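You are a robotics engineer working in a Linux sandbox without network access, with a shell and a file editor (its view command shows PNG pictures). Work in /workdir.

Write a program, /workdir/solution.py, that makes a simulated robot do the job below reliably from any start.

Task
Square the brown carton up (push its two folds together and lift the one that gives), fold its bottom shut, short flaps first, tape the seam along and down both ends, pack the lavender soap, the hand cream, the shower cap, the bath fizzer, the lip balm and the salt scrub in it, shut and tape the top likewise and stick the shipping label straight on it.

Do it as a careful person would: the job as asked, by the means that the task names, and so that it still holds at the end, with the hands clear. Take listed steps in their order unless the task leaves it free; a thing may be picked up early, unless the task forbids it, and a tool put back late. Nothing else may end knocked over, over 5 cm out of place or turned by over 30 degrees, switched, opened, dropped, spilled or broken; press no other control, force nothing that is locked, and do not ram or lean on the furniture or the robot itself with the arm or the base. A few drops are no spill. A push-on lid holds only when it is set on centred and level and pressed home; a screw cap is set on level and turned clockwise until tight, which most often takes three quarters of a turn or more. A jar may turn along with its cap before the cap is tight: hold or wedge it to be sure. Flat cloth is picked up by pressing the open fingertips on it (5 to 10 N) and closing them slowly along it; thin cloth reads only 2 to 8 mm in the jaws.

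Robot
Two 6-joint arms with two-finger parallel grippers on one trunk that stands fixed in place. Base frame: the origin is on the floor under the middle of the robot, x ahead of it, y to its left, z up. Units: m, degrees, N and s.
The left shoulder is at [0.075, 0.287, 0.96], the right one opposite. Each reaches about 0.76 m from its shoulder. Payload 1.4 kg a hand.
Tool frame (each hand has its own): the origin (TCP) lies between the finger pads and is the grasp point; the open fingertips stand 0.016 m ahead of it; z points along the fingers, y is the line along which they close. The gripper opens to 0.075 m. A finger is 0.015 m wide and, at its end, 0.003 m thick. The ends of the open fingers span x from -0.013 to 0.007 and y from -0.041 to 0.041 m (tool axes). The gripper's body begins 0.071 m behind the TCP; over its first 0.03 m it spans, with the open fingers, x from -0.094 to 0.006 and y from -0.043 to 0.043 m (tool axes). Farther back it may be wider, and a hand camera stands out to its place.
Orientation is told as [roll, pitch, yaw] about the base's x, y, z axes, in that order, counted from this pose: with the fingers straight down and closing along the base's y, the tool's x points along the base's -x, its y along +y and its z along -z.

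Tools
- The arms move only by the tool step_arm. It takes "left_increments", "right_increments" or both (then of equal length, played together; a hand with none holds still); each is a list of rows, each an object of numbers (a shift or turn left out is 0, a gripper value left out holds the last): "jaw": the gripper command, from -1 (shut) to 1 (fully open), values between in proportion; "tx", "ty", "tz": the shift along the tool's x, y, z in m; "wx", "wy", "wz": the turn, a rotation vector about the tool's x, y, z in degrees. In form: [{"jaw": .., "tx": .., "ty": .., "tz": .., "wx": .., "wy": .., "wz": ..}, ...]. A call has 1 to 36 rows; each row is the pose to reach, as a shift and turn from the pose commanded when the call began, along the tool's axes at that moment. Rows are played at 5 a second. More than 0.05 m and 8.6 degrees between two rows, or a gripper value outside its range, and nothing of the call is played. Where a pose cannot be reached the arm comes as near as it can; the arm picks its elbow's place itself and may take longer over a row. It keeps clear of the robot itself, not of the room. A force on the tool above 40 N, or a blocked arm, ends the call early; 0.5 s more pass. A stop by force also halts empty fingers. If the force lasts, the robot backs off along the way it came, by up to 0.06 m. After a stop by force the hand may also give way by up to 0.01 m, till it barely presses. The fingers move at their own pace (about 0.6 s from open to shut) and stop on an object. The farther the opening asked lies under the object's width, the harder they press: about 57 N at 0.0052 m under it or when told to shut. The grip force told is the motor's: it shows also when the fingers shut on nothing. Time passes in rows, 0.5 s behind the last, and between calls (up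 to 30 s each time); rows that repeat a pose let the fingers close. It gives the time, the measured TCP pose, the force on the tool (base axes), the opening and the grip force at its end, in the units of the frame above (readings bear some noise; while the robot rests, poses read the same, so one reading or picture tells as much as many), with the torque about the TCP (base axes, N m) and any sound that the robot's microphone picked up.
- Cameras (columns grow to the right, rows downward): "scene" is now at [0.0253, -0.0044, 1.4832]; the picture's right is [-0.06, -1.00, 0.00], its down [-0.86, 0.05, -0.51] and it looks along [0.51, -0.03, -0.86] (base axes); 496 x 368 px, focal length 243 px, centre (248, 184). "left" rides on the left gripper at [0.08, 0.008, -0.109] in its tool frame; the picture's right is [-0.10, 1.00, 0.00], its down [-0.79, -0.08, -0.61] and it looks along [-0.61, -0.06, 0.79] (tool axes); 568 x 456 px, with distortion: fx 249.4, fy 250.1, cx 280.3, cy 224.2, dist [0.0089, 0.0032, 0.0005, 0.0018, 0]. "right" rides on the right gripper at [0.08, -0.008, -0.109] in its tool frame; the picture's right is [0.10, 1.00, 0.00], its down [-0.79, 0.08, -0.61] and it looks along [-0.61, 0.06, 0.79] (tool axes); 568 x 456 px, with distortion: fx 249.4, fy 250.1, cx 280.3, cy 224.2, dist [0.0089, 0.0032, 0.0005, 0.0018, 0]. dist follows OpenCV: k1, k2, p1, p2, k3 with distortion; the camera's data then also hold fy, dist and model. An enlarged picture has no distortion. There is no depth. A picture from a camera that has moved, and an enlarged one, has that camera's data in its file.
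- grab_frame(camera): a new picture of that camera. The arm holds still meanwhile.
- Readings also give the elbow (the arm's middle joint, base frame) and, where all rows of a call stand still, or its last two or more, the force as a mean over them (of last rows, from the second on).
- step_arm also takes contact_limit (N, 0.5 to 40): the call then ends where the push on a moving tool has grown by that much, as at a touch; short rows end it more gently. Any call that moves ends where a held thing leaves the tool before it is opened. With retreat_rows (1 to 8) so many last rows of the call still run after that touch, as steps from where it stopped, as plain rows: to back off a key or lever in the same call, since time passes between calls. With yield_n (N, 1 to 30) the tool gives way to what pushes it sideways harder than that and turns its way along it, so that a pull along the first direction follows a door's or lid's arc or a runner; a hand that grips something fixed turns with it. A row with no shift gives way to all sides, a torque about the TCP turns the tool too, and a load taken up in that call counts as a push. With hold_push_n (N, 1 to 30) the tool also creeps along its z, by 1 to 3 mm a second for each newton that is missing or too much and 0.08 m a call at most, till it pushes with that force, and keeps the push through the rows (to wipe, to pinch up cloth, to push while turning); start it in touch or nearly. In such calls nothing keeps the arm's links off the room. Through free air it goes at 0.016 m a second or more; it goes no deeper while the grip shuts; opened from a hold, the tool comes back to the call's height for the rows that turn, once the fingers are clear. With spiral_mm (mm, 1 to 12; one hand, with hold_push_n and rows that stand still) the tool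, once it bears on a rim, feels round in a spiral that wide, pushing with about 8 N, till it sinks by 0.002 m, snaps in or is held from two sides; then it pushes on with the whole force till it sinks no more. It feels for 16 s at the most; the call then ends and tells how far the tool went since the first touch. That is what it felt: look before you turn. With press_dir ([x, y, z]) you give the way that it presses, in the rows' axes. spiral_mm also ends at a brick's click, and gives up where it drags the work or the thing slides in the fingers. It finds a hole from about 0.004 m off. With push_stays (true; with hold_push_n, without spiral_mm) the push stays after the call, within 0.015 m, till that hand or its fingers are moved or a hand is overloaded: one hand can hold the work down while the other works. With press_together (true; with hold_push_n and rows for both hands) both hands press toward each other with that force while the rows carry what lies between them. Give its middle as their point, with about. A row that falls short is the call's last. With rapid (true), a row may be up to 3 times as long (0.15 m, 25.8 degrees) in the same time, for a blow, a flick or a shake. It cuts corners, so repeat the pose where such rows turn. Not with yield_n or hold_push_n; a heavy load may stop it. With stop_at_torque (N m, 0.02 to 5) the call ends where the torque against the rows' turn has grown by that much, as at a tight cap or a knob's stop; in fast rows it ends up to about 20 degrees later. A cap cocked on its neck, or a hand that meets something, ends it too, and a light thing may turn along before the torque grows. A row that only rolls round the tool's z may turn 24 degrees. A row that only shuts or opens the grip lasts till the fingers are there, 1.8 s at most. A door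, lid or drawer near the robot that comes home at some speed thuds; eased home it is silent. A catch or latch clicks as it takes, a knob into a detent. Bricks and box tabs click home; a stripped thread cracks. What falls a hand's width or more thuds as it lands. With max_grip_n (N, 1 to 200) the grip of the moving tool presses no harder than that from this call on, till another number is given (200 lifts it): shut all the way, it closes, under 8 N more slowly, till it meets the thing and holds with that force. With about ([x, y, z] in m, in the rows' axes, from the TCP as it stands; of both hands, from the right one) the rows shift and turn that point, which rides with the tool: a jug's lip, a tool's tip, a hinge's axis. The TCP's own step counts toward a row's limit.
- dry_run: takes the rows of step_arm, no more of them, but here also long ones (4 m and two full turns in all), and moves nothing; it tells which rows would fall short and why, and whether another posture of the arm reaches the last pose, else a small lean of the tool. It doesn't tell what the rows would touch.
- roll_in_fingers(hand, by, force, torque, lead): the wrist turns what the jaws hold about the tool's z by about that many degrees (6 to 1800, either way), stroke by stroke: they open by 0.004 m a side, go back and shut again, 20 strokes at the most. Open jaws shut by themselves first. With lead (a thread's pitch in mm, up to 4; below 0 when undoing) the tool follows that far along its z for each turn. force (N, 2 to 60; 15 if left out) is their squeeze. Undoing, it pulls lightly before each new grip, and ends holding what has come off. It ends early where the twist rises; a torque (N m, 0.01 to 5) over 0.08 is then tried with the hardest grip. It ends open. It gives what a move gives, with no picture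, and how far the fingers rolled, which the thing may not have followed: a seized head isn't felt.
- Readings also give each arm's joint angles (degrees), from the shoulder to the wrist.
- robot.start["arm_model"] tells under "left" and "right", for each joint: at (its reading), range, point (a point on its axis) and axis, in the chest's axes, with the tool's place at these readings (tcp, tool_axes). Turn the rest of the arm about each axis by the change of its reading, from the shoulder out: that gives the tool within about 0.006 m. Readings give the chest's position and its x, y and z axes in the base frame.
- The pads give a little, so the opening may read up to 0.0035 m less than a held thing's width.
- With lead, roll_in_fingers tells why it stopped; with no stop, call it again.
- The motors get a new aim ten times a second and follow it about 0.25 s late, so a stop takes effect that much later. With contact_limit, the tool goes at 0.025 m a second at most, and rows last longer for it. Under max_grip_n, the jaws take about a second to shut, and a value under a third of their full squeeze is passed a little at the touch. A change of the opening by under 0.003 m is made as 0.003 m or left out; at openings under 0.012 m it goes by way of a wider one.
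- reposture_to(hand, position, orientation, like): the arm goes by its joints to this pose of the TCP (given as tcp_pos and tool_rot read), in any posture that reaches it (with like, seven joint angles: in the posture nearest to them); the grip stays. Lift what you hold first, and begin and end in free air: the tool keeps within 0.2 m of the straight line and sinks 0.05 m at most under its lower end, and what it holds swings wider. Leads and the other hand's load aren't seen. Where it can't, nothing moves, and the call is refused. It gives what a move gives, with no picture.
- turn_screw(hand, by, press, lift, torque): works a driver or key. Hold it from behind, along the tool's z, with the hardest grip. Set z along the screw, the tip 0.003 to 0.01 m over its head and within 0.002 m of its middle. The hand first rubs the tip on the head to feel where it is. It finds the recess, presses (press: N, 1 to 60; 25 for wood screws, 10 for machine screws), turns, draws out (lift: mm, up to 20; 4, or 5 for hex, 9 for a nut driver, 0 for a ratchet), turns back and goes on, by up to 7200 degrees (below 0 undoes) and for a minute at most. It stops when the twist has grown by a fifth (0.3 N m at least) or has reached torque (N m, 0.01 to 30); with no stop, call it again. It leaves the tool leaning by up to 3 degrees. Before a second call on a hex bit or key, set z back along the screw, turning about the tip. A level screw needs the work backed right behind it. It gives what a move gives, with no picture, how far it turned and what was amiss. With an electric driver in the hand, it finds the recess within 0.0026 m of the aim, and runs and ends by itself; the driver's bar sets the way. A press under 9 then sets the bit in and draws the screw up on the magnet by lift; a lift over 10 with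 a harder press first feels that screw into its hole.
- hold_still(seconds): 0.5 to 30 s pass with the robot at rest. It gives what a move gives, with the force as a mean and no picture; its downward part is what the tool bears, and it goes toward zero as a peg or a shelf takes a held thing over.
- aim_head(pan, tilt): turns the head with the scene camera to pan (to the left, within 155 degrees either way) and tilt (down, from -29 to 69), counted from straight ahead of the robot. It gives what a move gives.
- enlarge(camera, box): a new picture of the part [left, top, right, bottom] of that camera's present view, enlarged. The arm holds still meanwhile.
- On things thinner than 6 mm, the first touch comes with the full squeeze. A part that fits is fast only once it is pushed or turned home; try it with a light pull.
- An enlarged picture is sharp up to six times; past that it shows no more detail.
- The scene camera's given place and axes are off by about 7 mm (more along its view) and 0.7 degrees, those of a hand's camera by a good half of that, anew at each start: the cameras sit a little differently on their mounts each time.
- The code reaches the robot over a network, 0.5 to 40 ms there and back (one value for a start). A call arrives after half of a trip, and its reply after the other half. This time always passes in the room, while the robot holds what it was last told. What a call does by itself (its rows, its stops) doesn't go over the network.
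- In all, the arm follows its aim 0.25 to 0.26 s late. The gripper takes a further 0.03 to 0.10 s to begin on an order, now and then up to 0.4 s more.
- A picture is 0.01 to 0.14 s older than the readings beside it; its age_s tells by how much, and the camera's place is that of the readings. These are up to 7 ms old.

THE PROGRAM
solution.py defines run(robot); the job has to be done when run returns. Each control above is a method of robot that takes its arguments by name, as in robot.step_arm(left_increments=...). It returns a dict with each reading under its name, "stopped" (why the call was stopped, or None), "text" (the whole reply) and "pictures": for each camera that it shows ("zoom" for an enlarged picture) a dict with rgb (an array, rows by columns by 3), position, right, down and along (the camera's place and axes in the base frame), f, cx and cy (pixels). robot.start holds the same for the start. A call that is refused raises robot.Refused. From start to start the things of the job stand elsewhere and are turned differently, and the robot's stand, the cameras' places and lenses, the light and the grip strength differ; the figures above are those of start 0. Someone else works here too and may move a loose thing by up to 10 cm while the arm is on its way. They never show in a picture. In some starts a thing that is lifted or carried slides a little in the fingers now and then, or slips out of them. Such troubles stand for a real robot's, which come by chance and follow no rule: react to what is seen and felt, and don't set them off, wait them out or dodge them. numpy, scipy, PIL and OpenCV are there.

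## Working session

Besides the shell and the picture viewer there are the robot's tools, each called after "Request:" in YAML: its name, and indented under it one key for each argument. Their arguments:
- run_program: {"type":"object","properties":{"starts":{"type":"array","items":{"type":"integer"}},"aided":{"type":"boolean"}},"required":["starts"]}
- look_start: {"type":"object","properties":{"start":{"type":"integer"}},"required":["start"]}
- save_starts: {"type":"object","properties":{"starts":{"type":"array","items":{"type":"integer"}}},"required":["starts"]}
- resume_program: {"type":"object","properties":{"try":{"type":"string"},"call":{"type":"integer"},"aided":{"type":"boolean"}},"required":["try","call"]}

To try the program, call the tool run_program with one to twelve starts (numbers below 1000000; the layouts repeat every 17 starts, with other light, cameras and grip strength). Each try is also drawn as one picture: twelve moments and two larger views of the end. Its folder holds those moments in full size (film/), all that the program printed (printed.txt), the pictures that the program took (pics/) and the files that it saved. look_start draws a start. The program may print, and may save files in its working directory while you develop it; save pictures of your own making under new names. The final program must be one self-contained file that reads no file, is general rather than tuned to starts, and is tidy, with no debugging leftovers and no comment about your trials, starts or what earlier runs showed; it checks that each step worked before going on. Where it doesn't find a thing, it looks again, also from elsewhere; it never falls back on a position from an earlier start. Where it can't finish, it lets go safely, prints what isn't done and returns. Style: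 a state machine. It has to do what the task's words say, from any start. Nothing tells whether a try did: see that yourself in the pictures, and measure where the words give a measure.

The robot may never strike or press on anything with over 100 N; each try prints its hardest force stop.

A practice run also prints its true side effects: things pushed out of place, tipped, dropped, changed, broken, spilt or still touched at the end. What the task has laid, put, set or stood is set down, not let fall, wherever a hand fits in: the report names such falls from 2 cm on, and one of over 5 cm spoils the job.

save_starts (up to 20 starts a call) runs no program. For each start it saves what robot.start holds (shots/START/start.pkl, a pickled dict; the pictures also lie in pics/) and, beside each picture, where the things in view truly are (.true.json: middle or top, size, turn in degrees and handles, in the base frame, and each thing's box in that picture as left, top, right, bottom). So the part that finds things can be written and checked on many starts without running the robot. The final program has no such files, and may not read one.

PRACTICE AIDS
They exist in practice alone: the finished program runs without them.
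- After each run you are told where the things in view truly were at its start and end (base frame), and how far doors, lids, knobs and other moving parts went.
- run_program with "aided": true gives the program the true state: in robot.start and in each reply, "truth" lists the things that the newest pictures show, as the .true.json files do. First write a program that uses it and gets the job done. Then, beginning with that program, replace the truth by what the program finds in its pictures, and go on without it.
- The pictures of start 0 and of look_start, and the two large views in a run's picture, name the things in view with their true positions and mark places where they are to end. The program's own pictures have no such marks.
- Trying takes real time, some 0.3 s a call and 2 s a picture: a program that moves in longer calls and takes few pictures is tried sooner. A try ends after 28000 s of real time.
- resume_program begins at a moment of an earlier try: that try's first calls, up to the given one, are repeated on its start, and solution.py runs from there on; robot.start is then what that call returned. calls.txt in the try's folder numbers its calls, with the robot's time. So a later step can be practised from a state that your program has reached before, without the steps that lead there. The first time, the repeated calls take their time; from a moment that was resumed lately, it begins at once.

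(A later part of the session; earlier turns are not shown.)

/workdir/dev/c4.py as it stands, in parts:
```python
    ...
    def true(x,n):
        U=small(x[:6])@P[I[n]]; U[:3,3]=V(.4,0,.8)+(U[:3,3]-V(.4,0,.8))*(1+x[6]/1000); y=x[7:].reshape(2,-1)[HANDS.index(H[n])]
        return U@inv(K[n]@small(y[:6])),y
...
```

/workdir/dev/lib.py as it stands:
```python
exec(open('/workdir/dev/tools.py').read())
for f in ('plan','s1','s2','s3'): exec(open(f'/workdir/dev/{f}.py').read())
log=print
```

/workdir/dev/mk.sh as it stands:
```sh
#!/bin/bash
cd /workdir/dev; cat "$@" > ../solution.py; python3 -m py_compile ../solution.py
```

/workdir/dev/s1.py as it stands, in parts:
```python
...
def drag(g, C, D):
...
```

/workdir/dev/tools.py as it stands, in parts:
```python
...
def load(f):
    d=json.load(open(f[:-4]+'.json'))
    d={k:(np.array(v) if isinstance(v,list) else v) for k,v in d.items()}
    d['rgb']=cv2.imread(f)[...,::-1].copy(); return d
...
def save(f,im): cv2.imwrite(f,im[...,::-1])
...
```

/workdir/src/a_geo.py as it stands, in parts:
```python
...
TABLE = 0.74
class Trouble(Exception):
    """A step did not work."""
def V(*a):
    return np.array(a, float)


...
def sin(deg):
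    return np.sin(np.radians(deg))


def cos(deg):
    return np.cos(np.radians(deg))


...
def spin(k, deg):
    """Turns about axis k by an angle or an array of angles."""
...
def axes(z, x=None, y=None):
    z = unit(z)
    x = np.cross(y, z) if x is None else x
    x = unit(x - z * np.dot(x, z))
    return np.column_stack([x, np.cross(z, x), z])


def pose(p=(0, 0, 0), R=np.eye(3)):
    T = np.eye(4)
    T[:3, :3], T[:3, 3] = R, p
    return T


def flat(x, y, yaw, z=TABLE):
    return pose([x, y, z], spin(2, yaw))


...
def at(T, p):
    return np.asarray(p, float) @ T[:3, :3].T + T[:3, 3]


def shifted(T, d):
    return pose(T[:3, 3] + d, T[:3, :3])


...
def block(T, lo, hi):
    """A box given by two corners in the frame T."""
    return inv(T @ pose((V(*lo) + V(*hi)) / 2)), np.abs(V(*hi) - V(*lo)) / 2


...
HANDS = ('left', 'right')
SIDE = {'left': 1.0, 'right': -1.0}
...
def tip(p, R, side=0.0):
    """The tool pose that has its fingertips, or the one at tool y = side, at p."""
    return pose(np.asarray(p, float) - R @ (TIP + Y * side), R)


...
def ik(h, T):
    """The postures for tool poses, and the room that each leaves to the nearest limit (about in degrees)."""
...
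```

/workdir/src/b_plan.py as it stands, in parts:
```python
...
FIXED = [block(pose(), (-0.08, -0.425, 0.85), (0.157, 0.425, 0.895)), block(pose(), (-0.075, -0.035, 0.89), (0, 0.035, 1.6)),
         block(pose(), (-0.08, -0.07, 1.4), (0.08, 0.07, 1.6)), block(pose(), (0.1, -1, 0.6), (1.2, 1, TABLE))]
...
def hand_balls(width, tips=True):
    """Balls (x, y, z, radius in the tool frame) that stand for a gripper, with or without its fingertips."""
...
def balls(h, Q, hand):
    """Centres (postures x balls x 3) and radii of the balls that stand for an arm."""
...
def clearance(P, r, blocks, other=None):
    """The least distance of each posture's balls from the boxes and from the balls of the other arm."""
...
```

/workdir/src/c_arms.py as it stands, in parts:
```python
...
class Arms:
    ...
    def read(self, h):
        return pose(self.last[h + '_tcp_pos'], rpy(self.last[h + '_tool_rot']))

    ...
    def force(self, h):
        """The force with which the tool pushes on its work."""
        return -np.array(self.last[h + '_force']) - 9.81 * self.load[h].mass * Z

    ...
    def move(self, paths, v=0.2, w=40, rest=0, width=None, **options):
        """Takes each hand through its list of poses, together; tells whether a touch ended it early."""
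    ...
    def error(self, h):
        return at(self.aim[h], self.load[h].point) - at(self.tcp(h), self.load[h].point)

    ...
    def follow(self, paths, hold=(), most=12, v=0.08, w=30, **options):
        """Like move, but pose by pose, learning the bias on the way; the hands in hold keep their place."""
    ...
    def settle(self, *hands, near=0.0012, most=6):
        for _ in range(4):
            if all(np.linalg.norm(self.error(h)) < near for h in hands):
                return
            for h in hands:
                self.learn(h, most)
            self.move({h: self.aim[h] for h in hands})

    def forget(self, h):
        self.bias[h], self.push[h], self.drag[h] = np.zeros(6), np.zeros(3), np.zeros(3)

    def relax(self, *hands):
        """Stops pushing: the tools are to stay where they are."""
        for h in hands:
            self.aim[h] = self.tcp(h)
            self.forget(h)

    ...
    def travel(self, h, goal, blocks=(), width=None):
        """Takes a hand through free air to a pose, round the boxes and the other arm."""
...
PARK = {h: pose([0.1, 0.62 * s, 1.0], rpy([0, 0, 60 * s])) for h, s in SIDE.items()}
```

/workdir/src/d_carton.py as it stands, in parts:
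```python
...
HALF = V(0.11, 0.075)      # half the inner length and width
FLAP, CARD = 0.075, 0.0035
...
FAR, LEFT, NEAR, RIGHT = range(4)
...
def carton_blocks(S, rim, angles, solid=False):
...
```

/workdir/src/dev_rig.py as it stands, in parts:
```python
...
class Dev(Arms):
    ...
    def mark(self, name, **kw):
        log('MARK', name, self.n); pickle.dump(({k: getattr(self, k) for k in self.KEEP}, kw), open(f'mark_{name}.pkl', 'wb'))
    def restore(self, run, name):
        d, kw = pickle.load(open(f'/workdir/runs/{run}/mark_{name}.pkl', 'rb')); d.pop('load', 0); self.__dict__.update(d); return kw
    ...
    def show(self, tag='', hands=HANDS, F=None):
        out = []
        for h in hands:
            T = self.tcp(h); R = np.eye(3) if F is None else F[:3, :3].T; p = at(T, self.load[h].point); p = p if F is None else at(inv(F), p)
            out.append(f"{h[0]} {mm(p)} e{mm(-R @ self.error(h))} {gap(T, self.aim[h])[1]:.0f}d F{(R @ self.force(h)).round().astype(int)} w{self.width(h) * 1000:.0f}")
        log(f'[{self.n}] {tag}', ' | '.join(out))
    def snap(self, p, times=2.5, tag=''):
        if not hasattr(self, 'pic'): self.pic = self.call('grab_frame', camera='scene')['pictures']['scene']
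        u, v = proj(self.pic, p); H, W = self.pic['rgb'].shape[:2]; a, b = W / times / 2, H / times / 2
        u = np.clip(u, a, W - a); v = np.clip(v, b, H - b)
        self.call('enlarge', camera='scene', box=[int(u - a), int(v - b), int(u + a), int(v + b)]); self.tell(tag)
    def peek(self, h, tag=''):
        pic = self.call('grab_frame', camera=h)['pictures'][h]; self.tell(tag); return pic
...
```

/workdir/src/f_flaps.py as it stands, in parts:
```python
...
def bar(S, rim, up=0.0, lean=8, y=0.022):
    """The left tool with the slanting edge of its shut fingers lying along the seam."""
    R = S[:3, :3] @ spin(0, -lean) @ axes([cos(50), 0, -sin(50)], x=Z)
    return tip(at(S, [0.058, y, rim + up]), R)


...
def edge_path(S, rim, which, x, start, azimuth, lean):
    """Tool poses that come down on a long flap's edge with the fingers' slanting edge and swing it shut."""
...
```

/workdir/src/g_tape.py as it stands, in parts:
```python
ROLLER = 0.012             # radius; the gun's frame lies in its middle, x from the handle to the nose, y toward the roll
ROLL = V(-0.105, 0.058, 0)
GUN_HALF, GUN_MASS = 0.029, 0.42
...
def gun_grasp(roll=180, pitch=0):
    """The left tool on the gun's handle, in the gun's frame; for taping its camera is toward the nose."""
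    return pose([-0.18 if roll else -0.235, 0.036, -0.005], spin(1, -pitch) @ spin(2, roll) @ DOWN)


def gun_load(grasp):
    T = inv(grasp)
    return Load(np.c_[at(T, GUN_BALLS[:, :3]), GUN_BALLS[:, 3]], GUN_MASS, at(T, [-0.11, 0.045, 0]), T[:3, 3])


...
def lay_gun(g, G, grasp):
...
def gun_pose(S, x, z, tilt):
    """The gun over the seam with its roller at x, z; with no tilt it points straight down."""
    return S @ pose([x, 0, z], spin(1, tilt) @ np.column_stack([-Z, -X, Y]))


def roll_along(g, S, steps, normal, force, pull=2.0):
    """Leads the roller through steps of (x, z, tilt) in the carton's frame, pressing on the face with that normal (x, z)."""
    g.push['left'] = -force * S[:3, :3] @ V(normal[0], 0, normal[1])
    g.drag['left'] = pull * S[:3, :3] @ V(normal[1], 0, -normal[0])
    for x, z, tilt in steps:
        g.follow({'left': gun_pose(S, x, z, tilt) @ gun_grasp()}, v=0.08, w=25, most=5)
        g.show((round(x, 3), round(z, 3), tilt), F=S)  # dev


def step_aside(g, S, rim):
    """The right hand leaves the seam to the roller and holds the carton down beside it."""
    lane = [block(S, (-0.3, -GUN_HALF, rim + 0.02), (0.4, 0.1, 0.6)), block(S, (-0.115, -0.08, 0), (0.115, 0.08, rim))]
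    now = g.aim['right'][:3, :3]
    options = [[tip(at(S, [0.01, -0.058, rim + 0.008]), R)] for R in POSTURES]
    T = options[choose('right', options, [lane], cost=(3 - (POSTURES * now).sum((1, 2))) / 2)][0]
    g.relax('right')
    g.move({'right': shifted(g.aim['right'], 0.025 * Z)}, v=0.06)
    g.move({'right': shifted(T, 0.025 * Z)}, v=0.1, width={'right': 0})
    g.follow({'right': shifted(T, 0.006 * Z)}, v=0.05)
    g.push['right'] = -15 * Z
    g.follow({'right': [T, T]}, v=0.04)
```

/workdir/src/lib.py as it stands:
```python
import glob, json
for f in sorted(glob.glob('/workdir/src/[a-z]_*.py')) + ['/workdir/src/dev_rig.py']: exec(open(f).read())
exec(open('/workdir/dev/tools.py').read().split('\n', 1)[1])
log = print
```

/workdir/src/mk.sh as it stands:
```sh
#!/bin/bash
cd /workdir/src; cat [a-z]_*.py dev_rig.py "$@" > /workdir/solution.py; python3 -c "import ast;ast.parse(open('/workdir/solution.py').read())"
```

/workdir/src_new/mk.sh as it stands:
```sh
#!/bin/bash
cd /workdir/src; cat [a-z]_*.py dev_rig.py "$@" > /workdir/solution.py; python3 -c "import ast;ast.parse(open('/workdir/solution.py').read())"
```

View /workdir/pics/m.png

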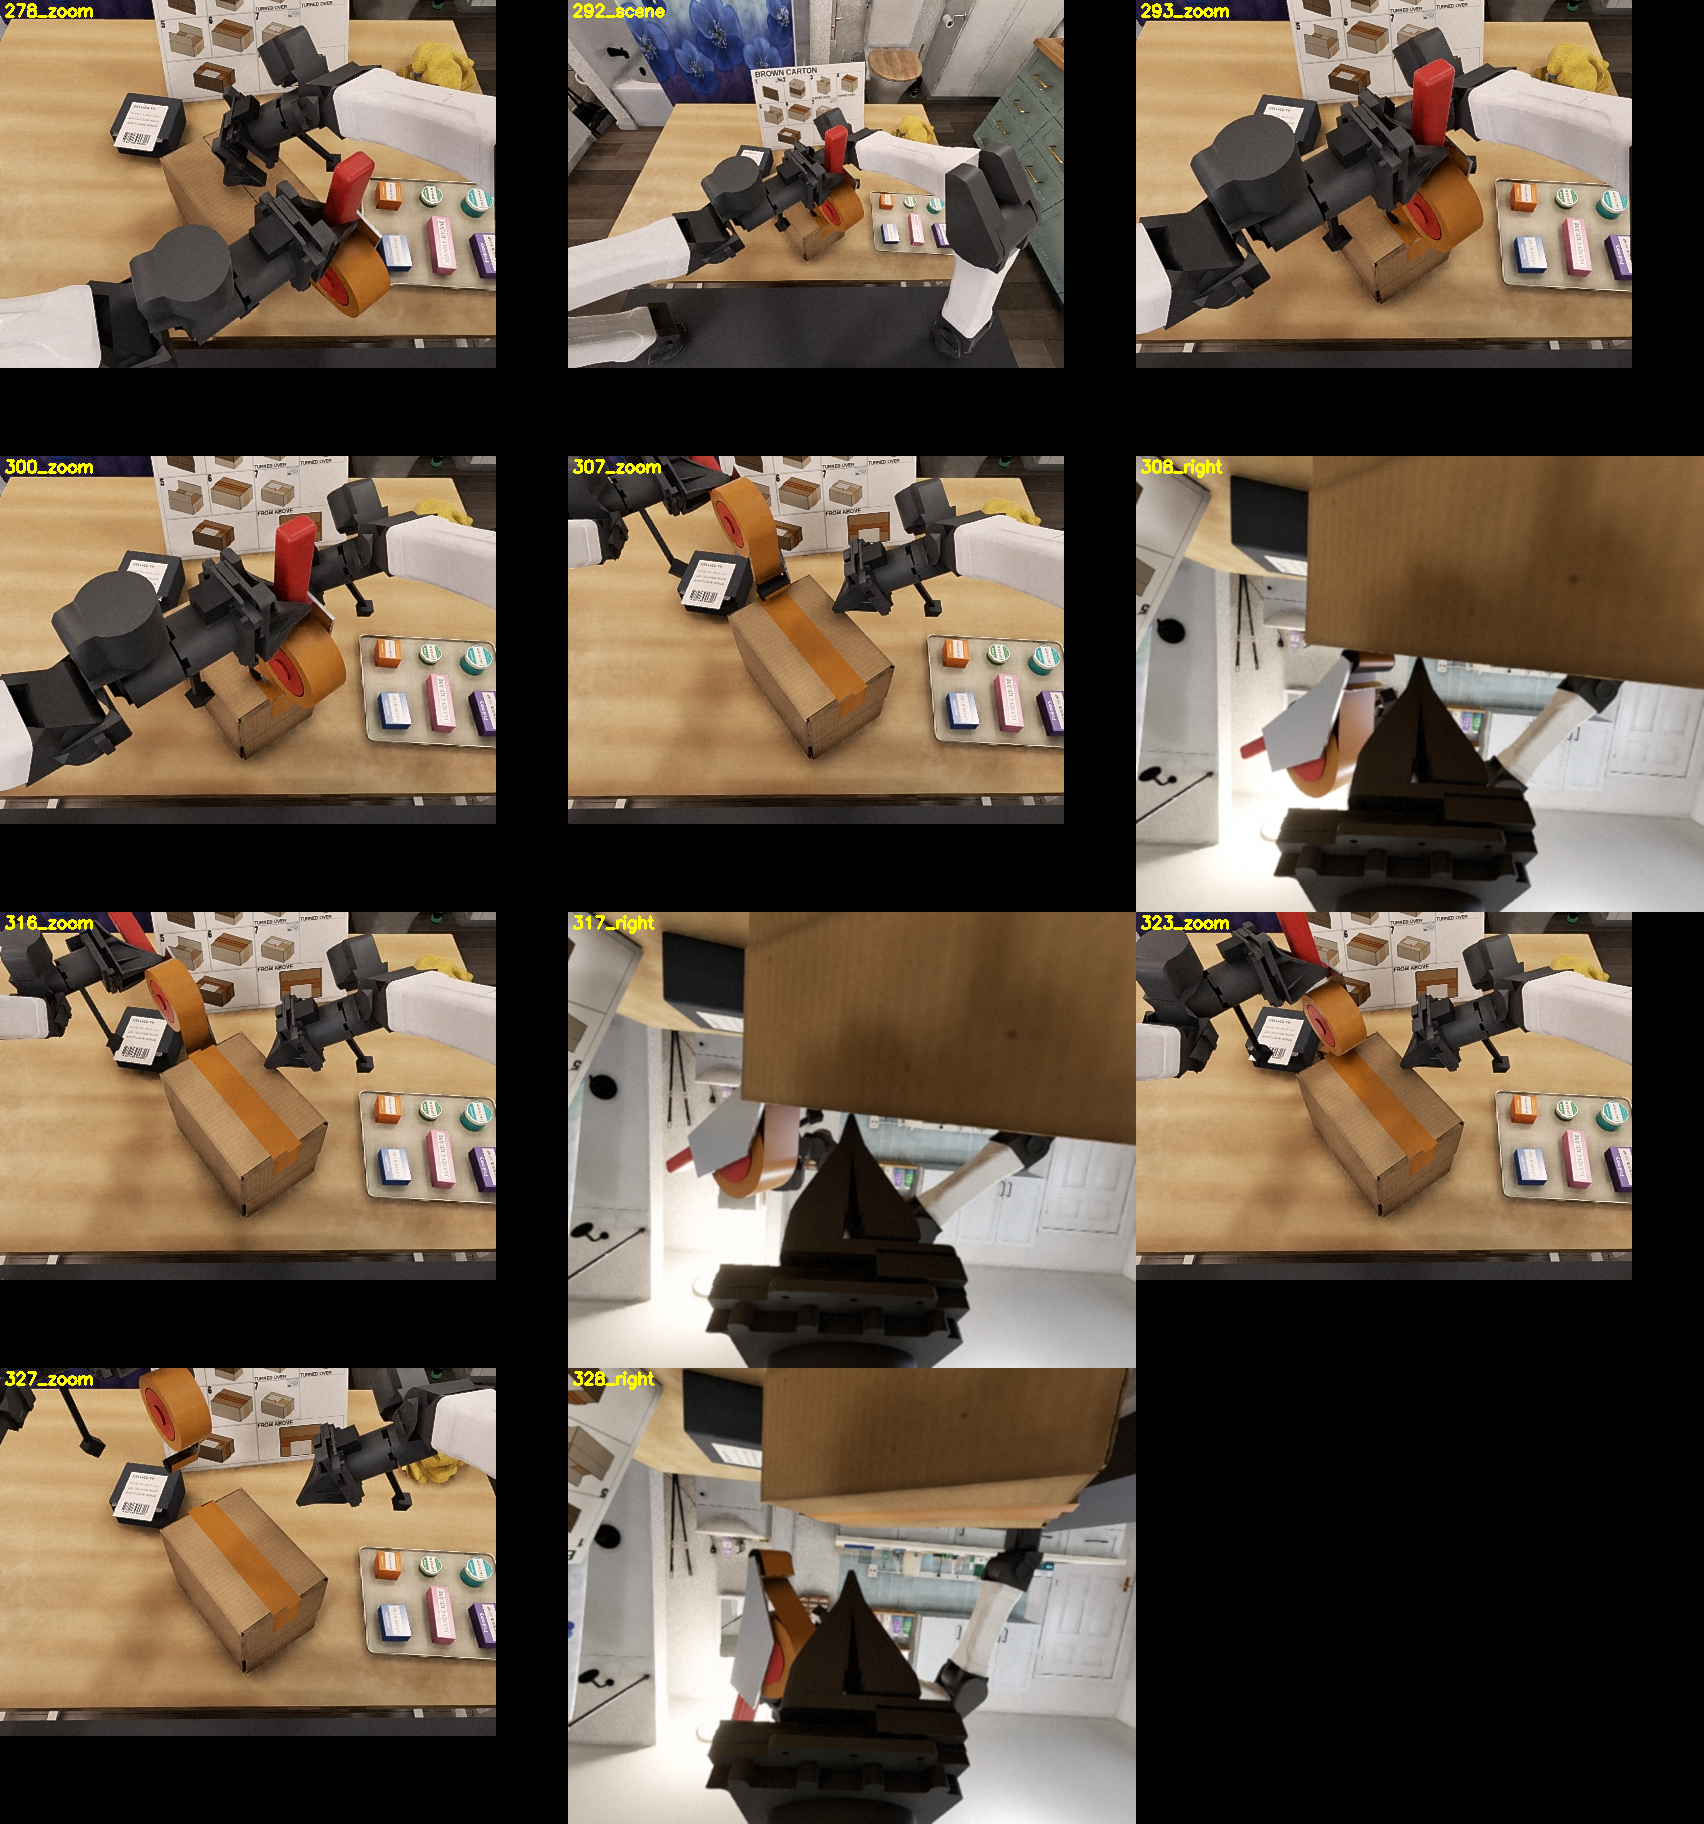

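```bash
cd /workdir; python3 -c "
from PIL import Image
im=Image.open('runs/050_start11/pics/327_zoom.png').crop((140,100,350,320)).resize((1050,1100),Image.LANCZOS); im.save('pics/z.png')"; ls runs/050_start11 runs/050_start11/film; cat runs/050_start11/printed.txt | head; cat dev/tools.py
```

```text
runs/050_start11:
calls.txt
film
film.png
log.txt
mark_down.pkl
mark_top.pkl
pics
printed.txt
solution.py
states.pkl
truth.pkl

runs/050_start11/film:
00_306s.png
01_306s.png
02_317s.png
03_317s.png
04_317s.png
05_317s.png
06_334s.png
07_334s.png
08_334s.png
09_334s.png
10_350s.png
11_350s.png
exec(open('/workdir/dev/base.py').read())
import glob
def load(f):
    d=json.load(open(f[:-4]+'.json'))
    d={k:(np.array(v) if isinstance(v,list) else v) for k,v in d.items()}
    d['rgb']=cv2.imread(f)[...,::-1].copy(); return d
def ortho(pic,T,xr,yr,res=0.0005,grid=0.01):
    xs=np.arange(*xr,res); ys=np.arange(yr[1],yr[0],-res)
    G=np.stack([*np.meshgrid(xs,ys),np.zeros((len(ys),len(xs)))],-1)
    uv=proj(pic,at(T,G)).astype(np.float32)-0.5
    im=cv2.remap(pic['rgb'],uv[...,0],uv[...,1],cv2.INTER_CUBIC)
    if grid:
        o=im.copy()
        for x in np.arange(np.ceil(xr[0]/grid),xr[1]/grid):
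            c=int(round((x*grid-xr[0])/res)); cv2.line(o,(c,0),(c,9999),(0,0,255) if x%5 else (0,255,0),1)
            if x%5==0: cv2.putText(im,'%d'%round(x*grid*1000),(c+2,12),0,0.45,(0,0,0),2); cv2.putText(o,'%d'%round(x*grid*1000),(c+2,12),0,0.45,(0,0,0),2)
        for y in np.arange(np.ceil(yr[0]/grid),yr[1]/grid):
            c=int(round((yr[1]-y*grid)/res)); cv2.line(o,(0,c),(9999,c),(0,0,255) if y%5 else (0,255,0),1)
            if y%5==0: cv2.putText(im,'%d'%round(y*grid*1000),(2,c-2),0,0.45,(0,0,0),2); cv2.putText(o,'%d'%round(y*grid*1000),(2,c-2),0,0.45,(0,0,0),2)
        im=cv2.addWeighted(im,0.7,o,0.3,0)
    return im
def save(f,im): cv2.imwrite(f,im[...,::-1])
def recs(run):
    out=[]
    with open(f'/workdir/runs/{run}/rec.pkl','rb') as f:
        while True:
            try: out.append(pickle.load(f))
            except EOFError: return out
def lastrun(): return sorted(os.listdir('/workdir/runs'))[-1]
def plots(grid,f='/workdir/pics/m.png',W=250,H=180):
    rows=[]
    for line in grid:
        row=[]
        for series in line:
            im=np.full((H,W,3),255,np.uint8); A=np.concatenate([np.c_[x,y] for x,y in series]); lo,hi=A.min(0),A.max(0)+1e-9
            for (x,y),c in zip(series,((0,0,255),(255,0,0),(0,150,0),(0,0,0))*3):
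                for p in (np.c_[x,y]-lo)/(hi-lo): cv2.circle(im,(int(10+p[0]*(W-20)),int(H-18-p[1]*(H-36))),2,c,-1)
            cv2.putText(im,'y %.2f..%.2f'%(lo[1],hi[1]),(3,12),0,.45,(0,0,0)); cv2.putText(im,'x %.2f..%.2f'%(lo[0],hi[0]),(3,H-3),0,.45,(0,0,0)); im[0]=im[:,0]=0; row.append(im)
        rows.append(np.hstack(row))
    save(f,np.vstack(rows))
```

View /workdir/pics/z.png

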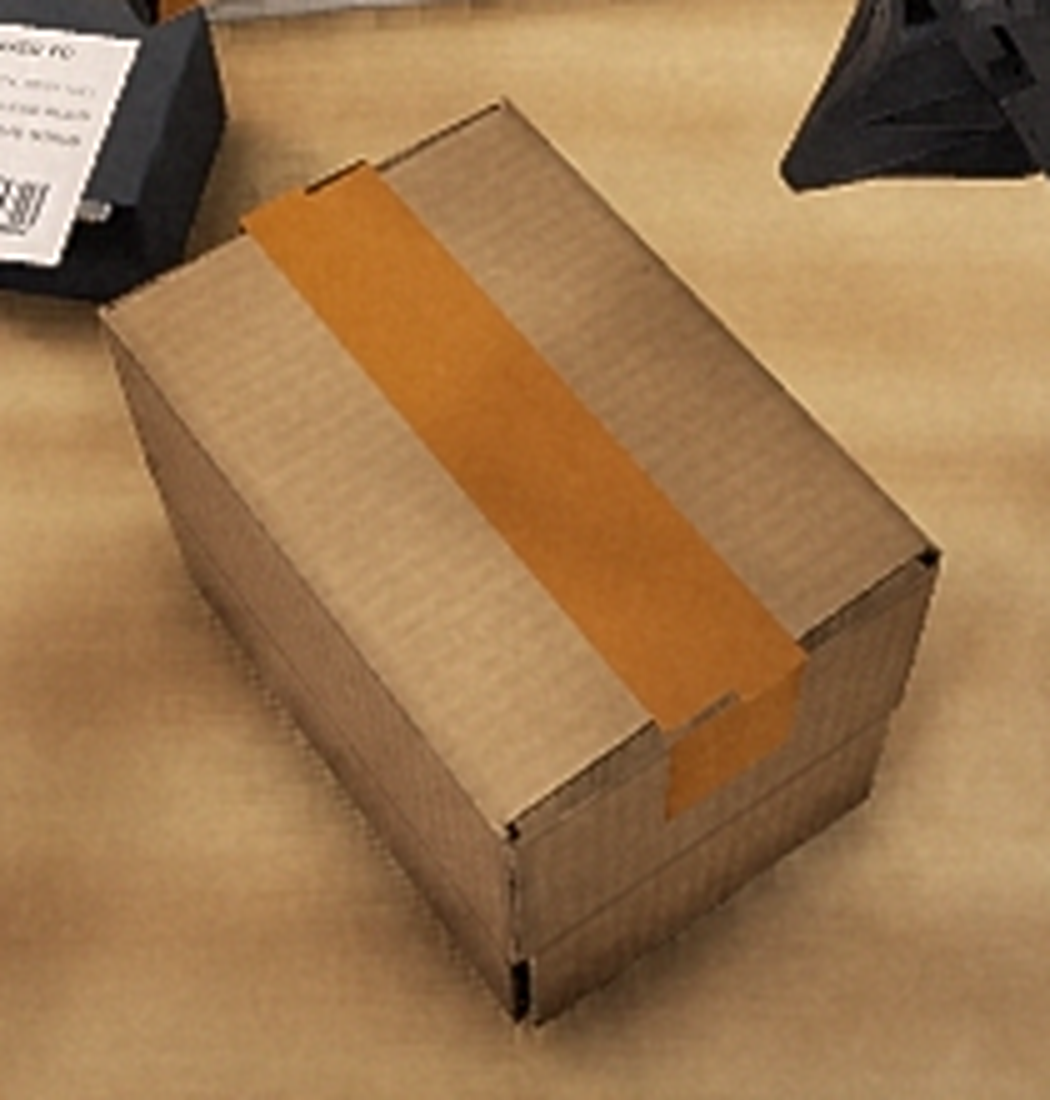

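```bash
cd /workdir
cat > dev/k9.py <<'E'
exec(open('/workdir/src/lib.py').read())
def tool(B,h,beta,a,cam):
    s=SIDE[h]; n=V(0,-s,0); d=spin(1,-beta)@-Z
    z=n*cos(a)+d*sin(a)
    return B@tip([0,s*0.0785,0],axes(z,x=cam*(n*sin(a)-d*cos(a))))
def body(B): return [block(B,(-.114,-.079,-.126),(.114,.079,.054))]
def path(p0,p1,y0,y1,x0=.39,x1=.39,yy=0.02):
    out=[]
    for s in np.linspace(0,1,7):
        R=spin(2,y0+(y1-y0)*s)@spin(1,p0+(p1-p0)*s)
        low=(np.array([[x,0,z] for x in(-.114,.114) for z in(-.126,.054)])@R.T)[:,2].min()
        out.append(pose([x0+(x1-x0)*s,yy,TABLE-low+(0.025 if 0<s<1 else 0)],R))
    return out
hand=hand_balls(0.06,False)
def best(h,P):
    res=[]
    keys=[(b,a,c) for b in range(-180,180,10) for a in range(20,80,5) for c in(1,-1)]
    T=np.array([[tool(B,h,*k) for B in P] for k in keys]); Q,room=ik(h,T); room=room.min(1)
    ok=np.flatnonzero(room>0)
    if not len(ok): return None
    cl=np.min([clearance(*balls(h,Q[ok,i],hand),FIXED+body(B)) for i,B in enumerate(P)],0)
    sc=np.minimum(room[ok]/15,cl/0.008); i=sc.argmax()
    return keys[ok[i]],int(room[ok[i]]),int(cl[i]*1000)
for sense in(-1,1):
  for ym in(-15,0,15,30):
    for x in (.36,.41):
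      P1=path(0,90*sense,36,ym,.39,x); P2=path(90*sense,180*sense,ym,30,x,.39)
      print(sense,ym,x,[best(h,P) for P in(P1,P2) for h in HANDS])
E
python3 dev/k9.py
```

```text
-1 -15 0.36 [((-30, 25, -1), 17, 11), None, ((-110, 65, -1), 8, -42), ((-100, 30, -1), 10, 8)]
-1 -15 0.41 [((-60, 30, -1), 17, 8), None, ((-100, 70, -1), 13, -49), ((-100, 30, -1), 10, 8)]
-1 0 0.36 [((-60, 25, -1), 21, 11), None, ((-140, 35, -1), 0, -6), ((-100, 30, -1), 10, 8)]
-1 0 0.41 [((-50, 25, -1), 25, 11), None, ((-120, 50, -1), 7, -31), ((-120, 55, 1), 12, 6)]
-1 15 0.36 [((-70, 30, -1), 14, 8), None, ((-160, 30, -1), 10, 8), ((-110, 60, 1), 15, 6)]
-1 15 0.41 [((-70, 25, -1), 18, 11), None, ((-160, 30, -1), 6, 8), ((-100, 30, -1), 7, 8)]
-1 30 0.36 [((-80, 30, -1), 11, 8), None, ((-160, 30, -1), 10, 8), ((-100, 50, 1), 6, 0)]
-1 30 0.41 [((-70, 30, -1), 15, 8), None, ((-160, 30, -1), 10, 8), None]
1 -15 0.36 [((70, 45, -1), 11, -13), ((20, 45, 1), 3, 12), ((150, 25, -1), 17, 11), ((170, 65, -1), 3, -42)]
1 -15 0.41 [((80, 55, -1), 14, -32), ((80, 35, -1), 9, 1), ((150, 30, -1), 20, 8), ((170, 65, -1), 3, -42)]
1 0 0.36 [((50, 30, -1), 7, 8), ((40, 35, 1), 12, 15), ((120, 25, -1), 16, 11), None]
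1 0 0.41 [((50, 30, -1), 7, 8), ((50, 40, 1), 13, 13), ((140, 25, -1), 22, 11), ((170, 75, -1), 0, -56)]
1 15 0.36 [((30, 30, -1), 10, 8), ((70, 45, 1), 20, 12), ((110, 25, -1), 12, 11), None]
1 15 0.41 [((30, 30, -1), 10, 8), ((80, 50, 1), 22, 10), ((120, 25, -1), 16, 11), ((170, 40, 1), 4, 13)]
1 30 0.36 [((30, 30, -1), 10, 8), ((80, 60, 1), 11, 6), ((110, 30, -1), 7, 8), ((170, 50, 1), 8, 10)]
1 30 0.41 [((30, 30, -1), 10, 8), ((90, 40, 1), 4, 13), ((120, 30, -1), 13, 8), ((170, 55, 1), 10, 8)]
```

```bash
cd /workdir; python3 - <<'E'
s=open('dev/k9.py').read().split('def best')[0]
s+='''
def best(h,P,p0):
    keys=[(b+p0,a0,a1,c) for b in range(-120,121,10) for c in(1,-1) for a0 in (range(15,61,15) if c>0 else (10,20,30)) for a1 in (range(15,61,15) if c>0 else (10,20,30))]
    T=np.array([[tool(B,h,b,a0+(a1-a0)*i/6,c) for i,B in enumerate(P)] for b,a0,a1,c in keys]); Q,room=ik(h,T); room=room.min(1)
    ok=np.flatnonzero(room>0)
    if not len(ok): return None
    cl=np.min([clearance(*balls(h,Q[ok,i],hand),FIXED+body(B)) for i,B in enumerate(P)],0)
    sc=np.minimum(room[ok]/25,cl/0.005); i=sc.argmax()
    return keys[ok[i]],int(room[ok[i]]),int(cl[i]*1000)
for sense in(-1,1):
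  for y0,y1 in((36,15),(36,0),(15,15),(15,0),(0,0),(0,15),(15,30),(0,-15)):
    P1=path(0,90*sense,y0,y1,.39,.39); P2=path(90*sense,180*sense,y0,y1,.39,.39)
    print(sense,y0,y1,[best(h,P,p) for P,p in((P1,0),(P2,90*sense)) for h in HANDS])
'''
exec(s)
E
```

```text
-1 36 15 [((-60, 20, 30, -1), 15, 8), ((0, 60, 15, 1), 2, 6), ((-160, 30, 30, -1), 15, 8), None]
-1 36 0 [((-50, 30, 20, -1), 23, 8), None, ((-140, 30, 20, -1), 24, 6), None]
-1 15 15 [((-60, 30, 30, -1), 13, 8), ((-20, 30, 30, 1), 14, 16), ((-150, 30, 30, -1), 13, 8), ((-110, 20, 20, -1), 6, 13)]
-1 15 0 [((-40, 30, 20, -1), 19, 8), ((-20, 15, 15, 1), 3, 19), ((-140, 30, 20, -1), 16, 6), ((-120, 15, 60, 1), 1, 6)]
-1 0 0 [((-40, 30, 30, 1), 18, 16), ((-40, 30, 30, -1), 18, 8), ((-130, 30, 45, 1), 18, 4), ((-140, 20, 20, -1), 11, 6)]
-1 0 15 [((-40, 20, 30, -1), 6, 8), ((-30, 30, 30, -1), 23, 8), ((-150, 10, 30, -1), 4, 8), ((-130, 30, 30, -1), 21, 8)]
-1 15 30 [((-70, 30, 30, -1), 10, 8), ((-10, 30, 45, 1), 19, 12), ((-160, 30, 30, -1), 10, 8), ((-110, 30, 60, 1), 16, 6)]
-1 0 -15 [((-30, 30, 45, 1), 21, 12), ((-40, 20, 30, -1), 11, 8), ((-120, 30, 30, -1), 20, 8), ((-150, 20, 30, -1), 9, 8)]
1 36 15 [((30, 30, 30, -1), 10, 8), ((80, 45, 30, 1), 17, 12), ((110, 30, 30, -1), 10, 8), ((160, 60, 45, 1), 22, 6)]
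1 36 0 [((50, 30, 20, -1), 7, 8), ((50, 30, 45, 1), 13, 12), ((130, 30, 20, -1), 8, 8), ((140, 30, 45, 1), 13, 8)]
1 15 15 [((30, 20, 30, -1), 13, 8), ((70, 30, 30, 1), 16, 16), ((120, 30, 30, -1), 13, 8), ((160, 30, 45, 1), 22, 12)]
1 15 0 [((50, 30, 20, -1), 7, 8), ((60, 30, 30, -1), 23, 8), ((130, 30, 20, -1), 10, 8), ((150, 30, 30, -1), 23, 8)]
1 0 0 [((60, 30, 30, 1), 20, 16), ((50, 20, 30, -1), 21, 8), ((140, 20, 30, -1), 19, 8), ((140, 30, 30, -1), 18, 8)]
1 0 15 [((50, 20, 30, -1), 19, 8), ((70, 15, 15, 1), 5, 19), ((140, 20, 30, -1), 19, 8), ((150, 15, 45, 1), 7, 12)]
1 15 30 [((30, 30, 20, -1), 16, 8), ((90, 15, 45, 1), 3, 12), ((120, 30, 30, -1), 15, 8), ((170, 30, 60, 1), 8, 6)]
1 0 -15 [((70, 15, 45, 1), 10, 12), ((50, 20, 30, -1), 21, 8), ((160, 15, 45, 1), 8, 12), ((140, 30, 20, -1), 18, 6)]
```

```bash
cd /workdir; cat > dev/k10.py <<'E'
exec(open('/workdir/src/lib.py').read())
log=lambda *a:None
def tape(S,rim):
    e=.1255; top=rim+.0155; L=gun_load(gun_grasp()); hand=np.r_[hand_balls(.022),L.balls]
    st=[(-.14,rim-.055,0),(-e,top,0),(-.07,top,0),(-.01,top,19),(.05,top,42),(e,top,62),(e,rim-.055,62),(e,rim-.055,40),(e+.03,rim-.06,35)]
    Q,room=ik('left',np.array([gun_pose(S,*s)@gun_grasp() for s in st]))
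    return int(room.min()),int(room.argmin()),int(1000*clearance(*balls('left',Q,hand),FIXED).min())
def edge(h,S,rim,which,places):
    keys=[(x,az,lean) for x in places for az in range(-60,61,10) for lean in range(-30,31,15)]
    return int(ik(h,np.array([edge_path(S,rim,which,x,0,az,lean)[:9] for x,az,lean in keys]))[1].min(1).max())
for rim in (.1045,.176):
  for yaw in (0,10,20,30,40,50):
    for x,y in ((.37,0),(.37,.05),(.42,0),(.42,.05),(.42,-.04)):
        S=flat(x,y,yaw); b=ik('left',np.array([bar(S,rim,u) for u in(-.008,.05)]))[1].min()
        print(rim,yaw,x,y,'tape',tape(S,rim),'bar',int(b),'edges',edge('right',S,rim,RIGHT,(.065,)),edge('left',S,rim,LEFT,(0,)))
E
python3 dev/k10.py
```

```text
0.1045 0 0.37 0 tape (-7, 5, -45) bar -16 edges 30 31
0.1045 0 0.37 0.05 tape (-4, 5, -45) bar -21 edges 29 28
0.1045 0 0.42 0 tape (-23, 5, 4) bar -21 edges 29 32
0.1045 0 0.42 0.05 tape (-21, 5, 4) bar -26 edges 27 30
0.1045 0 0.42 -0.04 tape (-26, 5, 4) bar -17 edges 28 29
0.1045 10 0.37 0 tape (6, 5, -41) bar -4 edges 30 31
0.1045 10 0.37 0.05 tape (0, 0, -41) bar -9 edges 28 32
0.1045 10 0.42 0 tape (-10, 5, 8) bar -10 edges 25 34
0.1045 10 0.42 0.05 tape (-8, 5, 8) bar -15 edges 24 29
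0.1045 10 0.42 -0.04 tape (-12, 5, 8) bar -6 edges 25 30
0.1045 20 0.37 0 tape (13, 0, -33) bar 9 edges 28 34
0.1045 20 0.37 0.05 tape (4, 0, -33) bar 3 edges 23 35
0.1045 20 0.42 0 tape (4, 5, 16) bar 2 edges 20 35
0.1045 20 0.42 0.05 tape (5, 5, 16) bar -3 edges 19 31
0.1045 20 0.42 -0.04 tape (3, 5, 16) bar 6 edges 23 31
0.1045 30 0.37 0 tape (18, 0, -18) bar 23 edges 26 31
0.1045 30 0.37 0.05 tape (10, 0, -18) bar 17 edges 19 36
0.1045 30 0.42 0 tape (18, 0, 28) bar 15 edges 16 34
0.1045 30 0.42 0.05 tape (15, 0, 28) bar 9 edges 14 35
0.1045 30 0.42 -0.04 tape (20, 5, 28) bar 19 edges 21 27
0.1045 40 0.37 0 tape (19, 6, -15) bar 37 edges 24 19
0.1045 40 0.37 0.05 tape (17, 0, -15) bar 31 edges 17 27
0.1045 40 0.42 0 tape (21, 0, 28) bar 29 edges 14 21
0.1045 40 0.42 0.05 tape (18, 0, 28) bar 23 edges 10 30
0.1045 40 0.42 -0.04 tape (24, 0, 28) bar 23 edges 20 16
0.1045 50 0.37 0 tape (10, 6, -8) bar 25 edges 23 16
0.1045 50 0.37 0.05 tape (11, 6, -8) bar 34 edges 16 16
0.1045 50 0.42 0 tape (18, 6, 28) bar 25 edges 13 11
0.1045 50 0.42 0.05 tape (19, 6, 28) bar 36 edges 7 17
0.1045 50 0.42 -0.04 tape (18, 6, 28) bar 14 edges 19 11
0.176 0 0.37 0 tape (-10, 5, 12) bar -16 edges 30 28
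0.176 0 0.37 0.05 tape (-7, 5, 12) bar -21 edges 24 28
0.176 0 0.42 0 tape (-26, 5, 36) bar -21 edges 21 30
0.176 0 0.42 0.05 tape (-24, 5, 36) bar -26 edges 21 28
0.176 0 0.42 -0.04 tape (-29, 5, 36) bar -17 edges 27 29
0.176 10 0.37 0 tape (2, 5, 13) bar -4 edges 30 29
0.176 10 0.37 0.05 tape (4, 5, 13) bar -9 edges 22 29
0.176 10 0.42 0 tape (-13, 5, 38) bar -10 edges 18 31
0.176 10 0.42 0.05 tape (-11, 5, 38) bar -15 edges 16 28
0.176 10 0.42 -0.04 tape (-15, 5, 38) bar -6 edges 25 30
0.176 20 0.37 0 tape (17, 5, 15) bar 9 edges 27 30
0.176 20 0.37 0.05 tape (15, 0, 15) bar 3 edges 20 30
0.176 20 0.42 0 tape (1, 5, 44) bar 2 edges 17 31
0.176 20 0.42 0.05 tape (1, 5, 44) bar -3 edges 11 29
0.176 20 0.42 -0.04 tape (0, 5, 44) bar 6 edges 23 31
0.176 30 0.37 0 tape (28, 0, 22) bar 23 edges 23 30
0.176 30 0.37 0.05 tape (20, 0, 22) bar 17 edges 19 31
0.176 30 0.42 0 tape (17, 5, 55) bar 15 edges 15 31
0.176 30 0.42 0.05 tape (17, 5, 55) bar 9 edges 9 31
0.176 30 0.42 -0.04 tape (16, 5, 55) bar 19 edges 19 27
0.176 40 0.37 0 tape (31, 6, 33) bar 23 edges 19 16
0.176 40 0.37 0.05 tape (26, 0, 33) bar 31 edges 17 25
0.176 40 0.42 0 tape (34, 5, 59) bar 25 edges 14 21
0.176 40 0.42 0.05 tape (29, 5, 59) bar 23 edges 8 28
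0.176 40 0.42 -0.04 tape (34, 5, 59) bar 15 edges 15 14
0.176 50 0.37 0 tape (24, 6, 39) bar 11 edges 16 15
0.176 50 0.37 0.05 tape (25, 6, 39) bar 20 edges 13 13
0.176 50 0.42 0 tape (30, 6, 64) bar 11 edges 11 7
0.176 50 0.42 0.05 tape (31, 6, 64) bar 22 edges 7 15
0.176 50 0.42 -0.04 tape (30, 6, 64) bar 0 edges 13 11
```

```bash
cd /workdir; ls shots | tr '\n' ' '; ls runs | tr '\n' ' '; python3 - <<'E'
import json,glob,pickle
d=json.load(open(glob.glob('/workdir/shots/11/pics/*scene.true.json')[0]))
for t in d if isinstance(d,list) else d['things']: print({k:v for k,v in t.items() if k!='box'})
E
```

```text
0 1 10 11 12 13 14 15 16 2 3 4 5 6 7 8 9 002_start1 003_start3 004_start3 005_start3 006_start3 007_start3 008_start3 009_start0 009_start1 009_start10 009_start11 009_start12 009_start2 009_start4 009_start5 009_start6 009_start7 009_start8 009_start9 010_start11 011_start11 012_start11 013_start11 014_start11 015_start11 016_start11 017_start11 018_start11 019_start11 020_start11 021_start11 022_start11 023_start11 024_start11 025_start11 026_start11 027_start11 028_start11 029_start11 030_start11 031_start11 032_start11 033_start11 034_start11 035_start11 035_start28 036_start0 036_start1003 036_start5 037_start11 038_start11 039_start11 040_start11 041_start11 042_start11 043_start11 044_start11 045_start11 046_start11 047_start11 048_start11 049_start11 050_start11 {'name': 'lavender soap', 'centre': [0.336, -0.424, 0.758], 'size': [0.075, 0.048, 0.028], 'yaw': -1.0, 'tilt': 0, 'foot_top_z': [0.744, 0.772]}
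{'name': 'brown carton inside', 'top': [0.382, 0.14, 0.818], 'size': [0.208, 0.138], 'yaw': -79.0}
{'name': 'hand cream', 'centre': [0.356, -0.34, 0.759], 'size': [0.1, 0.032, 0.03], 'yaw': -7.0, 'tilt': 0, 'foot_top_z': [0.744, 0.774]}
{'name': 'shower cap', 'centre': [0.342, -0.254, 0.757], 'size': [0.06, 0.045, 0.026], 'yaw': -1.0, 'tilt': 0, 'foot_top_z': [0.744, 0.77]}
{'name': 'bath fizzer', 'centre': [0.457, -0.262, 0.762], 'size': [0.042, 0.042, 0.036], 'yaw': -7.0, 'tilt': 0, 'foot_top_z': [0.744, 0.78]}
{'name': 'lip balm', 'centre': [0.459, -0.347, 0.754], 'size': [0.04, 0.04, 0.02], 'yaw': -4.0, 'tilt': 0, 'foot_top_z': [0.744, 0.764]}
{'name': 'salt scrub', 'centre': [0.441, -0.428, 0.762], 'size': [0.048, 0.048, 0.036], 'yaw': -4.0, 'tilt': 0, 'foot_top_z': [0.744, 0.78]}
{'name': 'shipping label', 'centre': [0.589, 0.221, 0.815], 'size': [0.076, 0.114, 0.0], 'yaw': -99.0, 'tilt': 0, 'foot_top_z': [0.814, 0.816]}
{'name': 'brown carton front bottom flap', 'centre': [0.339, 0.132, 0.742], 'handles': [[0.303, 0.161, 0.742]], 'moves': 'turns', 'axis': [-0.19, 0.98, 0.0], 'pivot': [0.376, 0.139, 0.742], 'now': 0.0, 'shut_open': [90.0, 0.0]}
{'name': 'brown carton back bottom flap', 'centre': [0.367, -0.015, 0.751], 'handles': [[0.344, -0.056, 0.751]], 'moves': 'turns', 'axis': [0.19, -0.98, 0.0], 'pivot': [0.404, -0.008, 0.751], 'now': 0.0, 'shut_open': [90.0, 0.0]}
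{'name': 'brown carton left bottom flap', 'centre': [0.336, 0.167, 0.748], 'handles': [[0.311, 0.138, 0.749]], 'moves': 'turns', 'axis': [0.19, -0.98, 0.03], 'pivot': [0.373, 0.174, 0.748], 'now': 0.0, 'shut_open': [90.0, 0.0]}
{'name': 'brown carton right bottom flap', 'centre': [0.377, -0.049, 0.744], 'handles': [[0.343, -0.031, 0.744]], 'moves': 'turns', 'axis': [-0.19, 0.98, -0.03], 'pivot': [0.415, -0.042, 0.744], 'now': -0.0, 'shut_open': [90.0, 0.0]}
{'name': 'gift tray', 'centre': [0.391, -0.342, 0.745], 'size': [0.22, 0.27, 0.011], 'yaw': -4.0, 'tilt': 0, 'foot_top_z': [0.74, 0.751]}
{'name': 'brown carton back wall', 'centre': [0.454, 0.001, 0.751], 'moves': 'turns', 'axis': [-0.98, -0.19, 0.0], 'pivot': [0.475, -0.107, 0.749], 'now': 178.0, 'shut_open': [90.0, 0.0]}
{'name': 'brown carton left wall', 'centre': [0.419, 0.183, 0.748], 'moves': 'turns', 'axis': [-0.98, -0.19, 0.0], 'pivot': [0.433, 0.109, 0.749], 'now': 2.0, 'shut_open': [90.0, 0.0]}
{'name': 'brown carton right wall', 'centre': [0.461, -0.034, 0.744], 'moves': 'turns', 'axis': [-0.98, -0.19, 0.0], 'pivot': [0.447, 0.04, 0.743], 'now': 2.0, 'shut_open': [90.0, 0.0]}
```

```bash
cd /workdir; python3 - <<'E'
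import json,glob,pickle,os,numpy as np
L={}
for s in range(17):
    T={}
    for f in glob.glob(f'/workdir/shots/{s}/pics/*.true.json'):
        d=json.load(open(f))
        for t in d if isinstance(d,list) else d['things']: T[t['name']]=t
    f=f'/workdir/runs/009_start{s}/things.pkl'
    if os.path.exists(f):
        d=pickle.load(open(f,'rb'))
        for t in (d.values() if isinstance(d,dict) else d): T[t['name']]=t
    L[s]=T
    def g(n,k='centre'): 
        t=T.get(n); return f"({t[k][0]:.2f},{t[k][1]:.2f},{t['yaw']:.0f})" if t else '-'
    print(s,'carton',g('brown carton inside','top'),'tray',g('gift tray'),'label',g('shipping label'),'gun',g('red tape gun'),[n for n in T if not n.startswith(('brown','lav','hand','show','bath','lip','salt','gift','ship','red'))])
pickle.dump(L,open('/workdir/dev/layouts.pkl','wb'))
E
ls runs/009_start11/pics | head -20
```

```text
0 carton (0.44,0.13,-69) tray (0.51,-0.26,122) label (0.65,0.33,-89) gun - []
1 carton (0.46,0.13,-107) tray (0.47,-0.30,-96) label (0.65,0.30,-96) gun - []
2 carton (0.41,0.28,-112) tray - label (0.59,0.42,-98) gun (0.39,0.59,5) []
3 carton (0.35,0.25,-79) tray (0.35,-0.21,-171) label (0.54,0.33,-82) gun - []
4 carton (0.34,0.04,-84) tray (0.35,-0.33,-90) label (0.54,0.19,-80) gun - []
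5 carton (0.41,0.16,-98) tray - label (0.64,0.31,-78) gun - []
6 carton (0.41,0.12,-112) tray (0.44,-0.38,22) label (0.64,0.23,-69) gun - []
7 carton (0.43,0.20,-88) tray (0.45,-0.27,131) label (0.65,0.27,-93) gun - []
8 carton (0.35,0.08,-68) tray (0.43,-0.31,87) label (0.60,0.30,-93) gun (0.41,0.46,10) []
9 carton (0.34,0.15,-74) tray (0.37,-0.28,-110) label (0.54,0.27,-98) gun (0.39,0.48,-11) []
10 carton (0.37,0.11,-103) tray (0.43,-0.31,71) label (0.60,0.25,-94) gun - []
11 carton (0.38,0.14,-79) tray (0.39,-0.34,-4) label (0.59,0.22,-99) gun - []
12 carton (0.44,0.20,-117) tray (0.41,-0.26,-23) label (0.64,0.33,-99) gun - []
13 carton (0.39,0.16,-85) tray - label (0.59,0.37,-93) gun - []
14 carton (0.39,0.27,-96) tray - label (0.64,0.35,-94) gun - []
15 carton (0.24,0.23,-90) tray - label (0.49,0.35,-90) gun - []
16 carton (0.41,0.12,-63) tray (0.47,-0.33,37) label (0.64,0.27,-85) gun - []
000_left.json
000_left.png
000_right.json
000_right.png
000_scene.json
000_scene.png
004_scene.json
004_scene.png
005_zoom.json
005_zoom.png
006_zoom.json
006_zoom.png
007_zoom.json
007_zoom.png
```

```bash
cd /workdir/src; python3 - <<'E'
s=open('g_tape.py').read()
a=s.index('def roll_along'); b=s.index('def step_aside')
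s=s[:a]+'''class Roller:
    """Leads the gun's roller over the faces of the carton S; places are (x, z, tilt) in the carton's frame."""

    def __init__(self, g, S, grasp):
        self.g, self.S, self.grasp, self.free = g, S, grasp, np.zeros(6)

    def pose(self, x, z, tilt):
        return gun_pose(self.S, x, z, tilt) @ self.grasp

    def hover(self, *places):
        self.g.forget('left')
        self.g.bias['left'] = self.free
        self.g.move({'left': [self.pose(*p) for p in places]}, v=0.05, w=25)
        self.g.show(('hover', places[-1]), F=S_[0])  # dev

    def roll(self, places, normal, force, pull=1.0):
        g, R = self.g, self.S[:3, :3]
        g.push['left'], g.drag['left'] = -force * R @ V(normal[0], 0, normal[1]), pull * R @ V(normal[1], 0, -normal[0])
        for p in places:
            g.follow({'left': self.pose(*p)}, v=0.08, w=25, most=5)
            g.show(np.round(p, 3), F=S_[0])  # dev

    def land(self, place, normal, force):
        """Presses on a face and takes the place where it is felt for the true one."""
        self.roll([place] * 2, normal, force, 0)
        n = self.S[:3, :3] @ V(normal[0], 0, normal[1])
        off = n @ self.g.error('left')
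        if abs(off) > 0.025 or -n @ self.g.force('left') < 0:
            raise Trouble('the roller does not meet the carton')
        self.S, self.g.bias['left'] = shifted(self.S, -off * n), self.free


def tape(g, S, rim, grasp):
    """Lays tape up the near end, along the seam and down the far end, and cuts it."""
    end, top, low = HALF[0] + CARD + ROLLER, rim + CARD + ROLLER, rim - 0.06
    gun = Roller(g, S, grasp)
    g.move({'left': gun.pose(-end - 0.018, low, 0)}, v=0.08)
    g.settle('left')
    gun.free = g.bias['left']
    gun.land((-end, low, 0), (-1, 0), 4)
    gun.roll([(-end, z, 0) for z in (rim - 0.04, rim - 0.02)], (-1, 0), 4)
    gun.roll([(-end, rim - 0.006, 0)], (-1, 0), 2.5)
    gun.hover((-end + 0.003, top, 0), (-0.108, top + 0.002, 0))
    gun.land((-0.105, top, 0), (0, 1), 4)
    gun.roll([(x, top, 0) for x in (-0.088, -0.07)], (0, 1), 6)
    gun.roll([(-0.07, top, 0)], (0, 1), 6, 0)
    step_aside(g, S, rim)
    gun.roll([(x, top, a) for x, a in ((-0.04, 8), (-0.01, 19), (0.02, 30), (0.05, 42), (0.075, 52), (0.098, 62))], (0, 1), 6)
    gun.roll([(0.106, top, 62)], (0, 1), 2.5)
    gun.hover((end, top - 0.003, 62), (end + 0.002, rim - 0.01, 62))
    gun.land((end, rim - 0.012, 62), (1, 0), 3)
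    low -= 0.012
    gun.roll([(end, z, 62) for z in (rim - 0.035, rim - 0.055, low, low)], (1, 0), 4)
    gun.roll([(end + 0.002, low, 50), (end + 0.005, low - 0.002, 40), (end + 0.008, low - 0.004, 33)], (1, 0), 4)
    gun.hover((end + 0.035, low, 35), (end + 0.04, rim + 0.05, 35))


'''+s[b:]
open('g_tape.py','w').write(s)
E
cat >> dev_rig.py <<'E'
S_ = [np.eye(4)]
E
cat > x1.py <<'E'
def trial(g):
    d=g.restore('048_start11','ready'); S=S_[0]=d['S']; rim=0.176; C=at(S,Z*rim); g.load['left']=gun_load(gun_grasp())
    tape(g,S,rim,gun_grasp()); g.peek('left')
    g.relax('right'); g.move({'right':shifted(g.aim['right'],Z*.05-Y*.03)},v=.06)
    box=carton_blocks(S,rim,[None]*4,True)
    g.travel('right',PARK['right'],box); g.snap(C,3)
    G=flat(0.42,0.46,-55,TABLE+GUN_HALF)@pose(-ROLL)
    g.travel('left',shifted(G@gun_grasp(),Z*.1),box+[block(flat(.6,.22,-9),(-.08,-.06,0),(.08,.06,.08))])
    lay_gun(g,G,gun_grasp()); g.snap(G[:3,3],2); g.mark('taped',S=S)
E
./mk.sh x1.py
```

```text
(no output)
```

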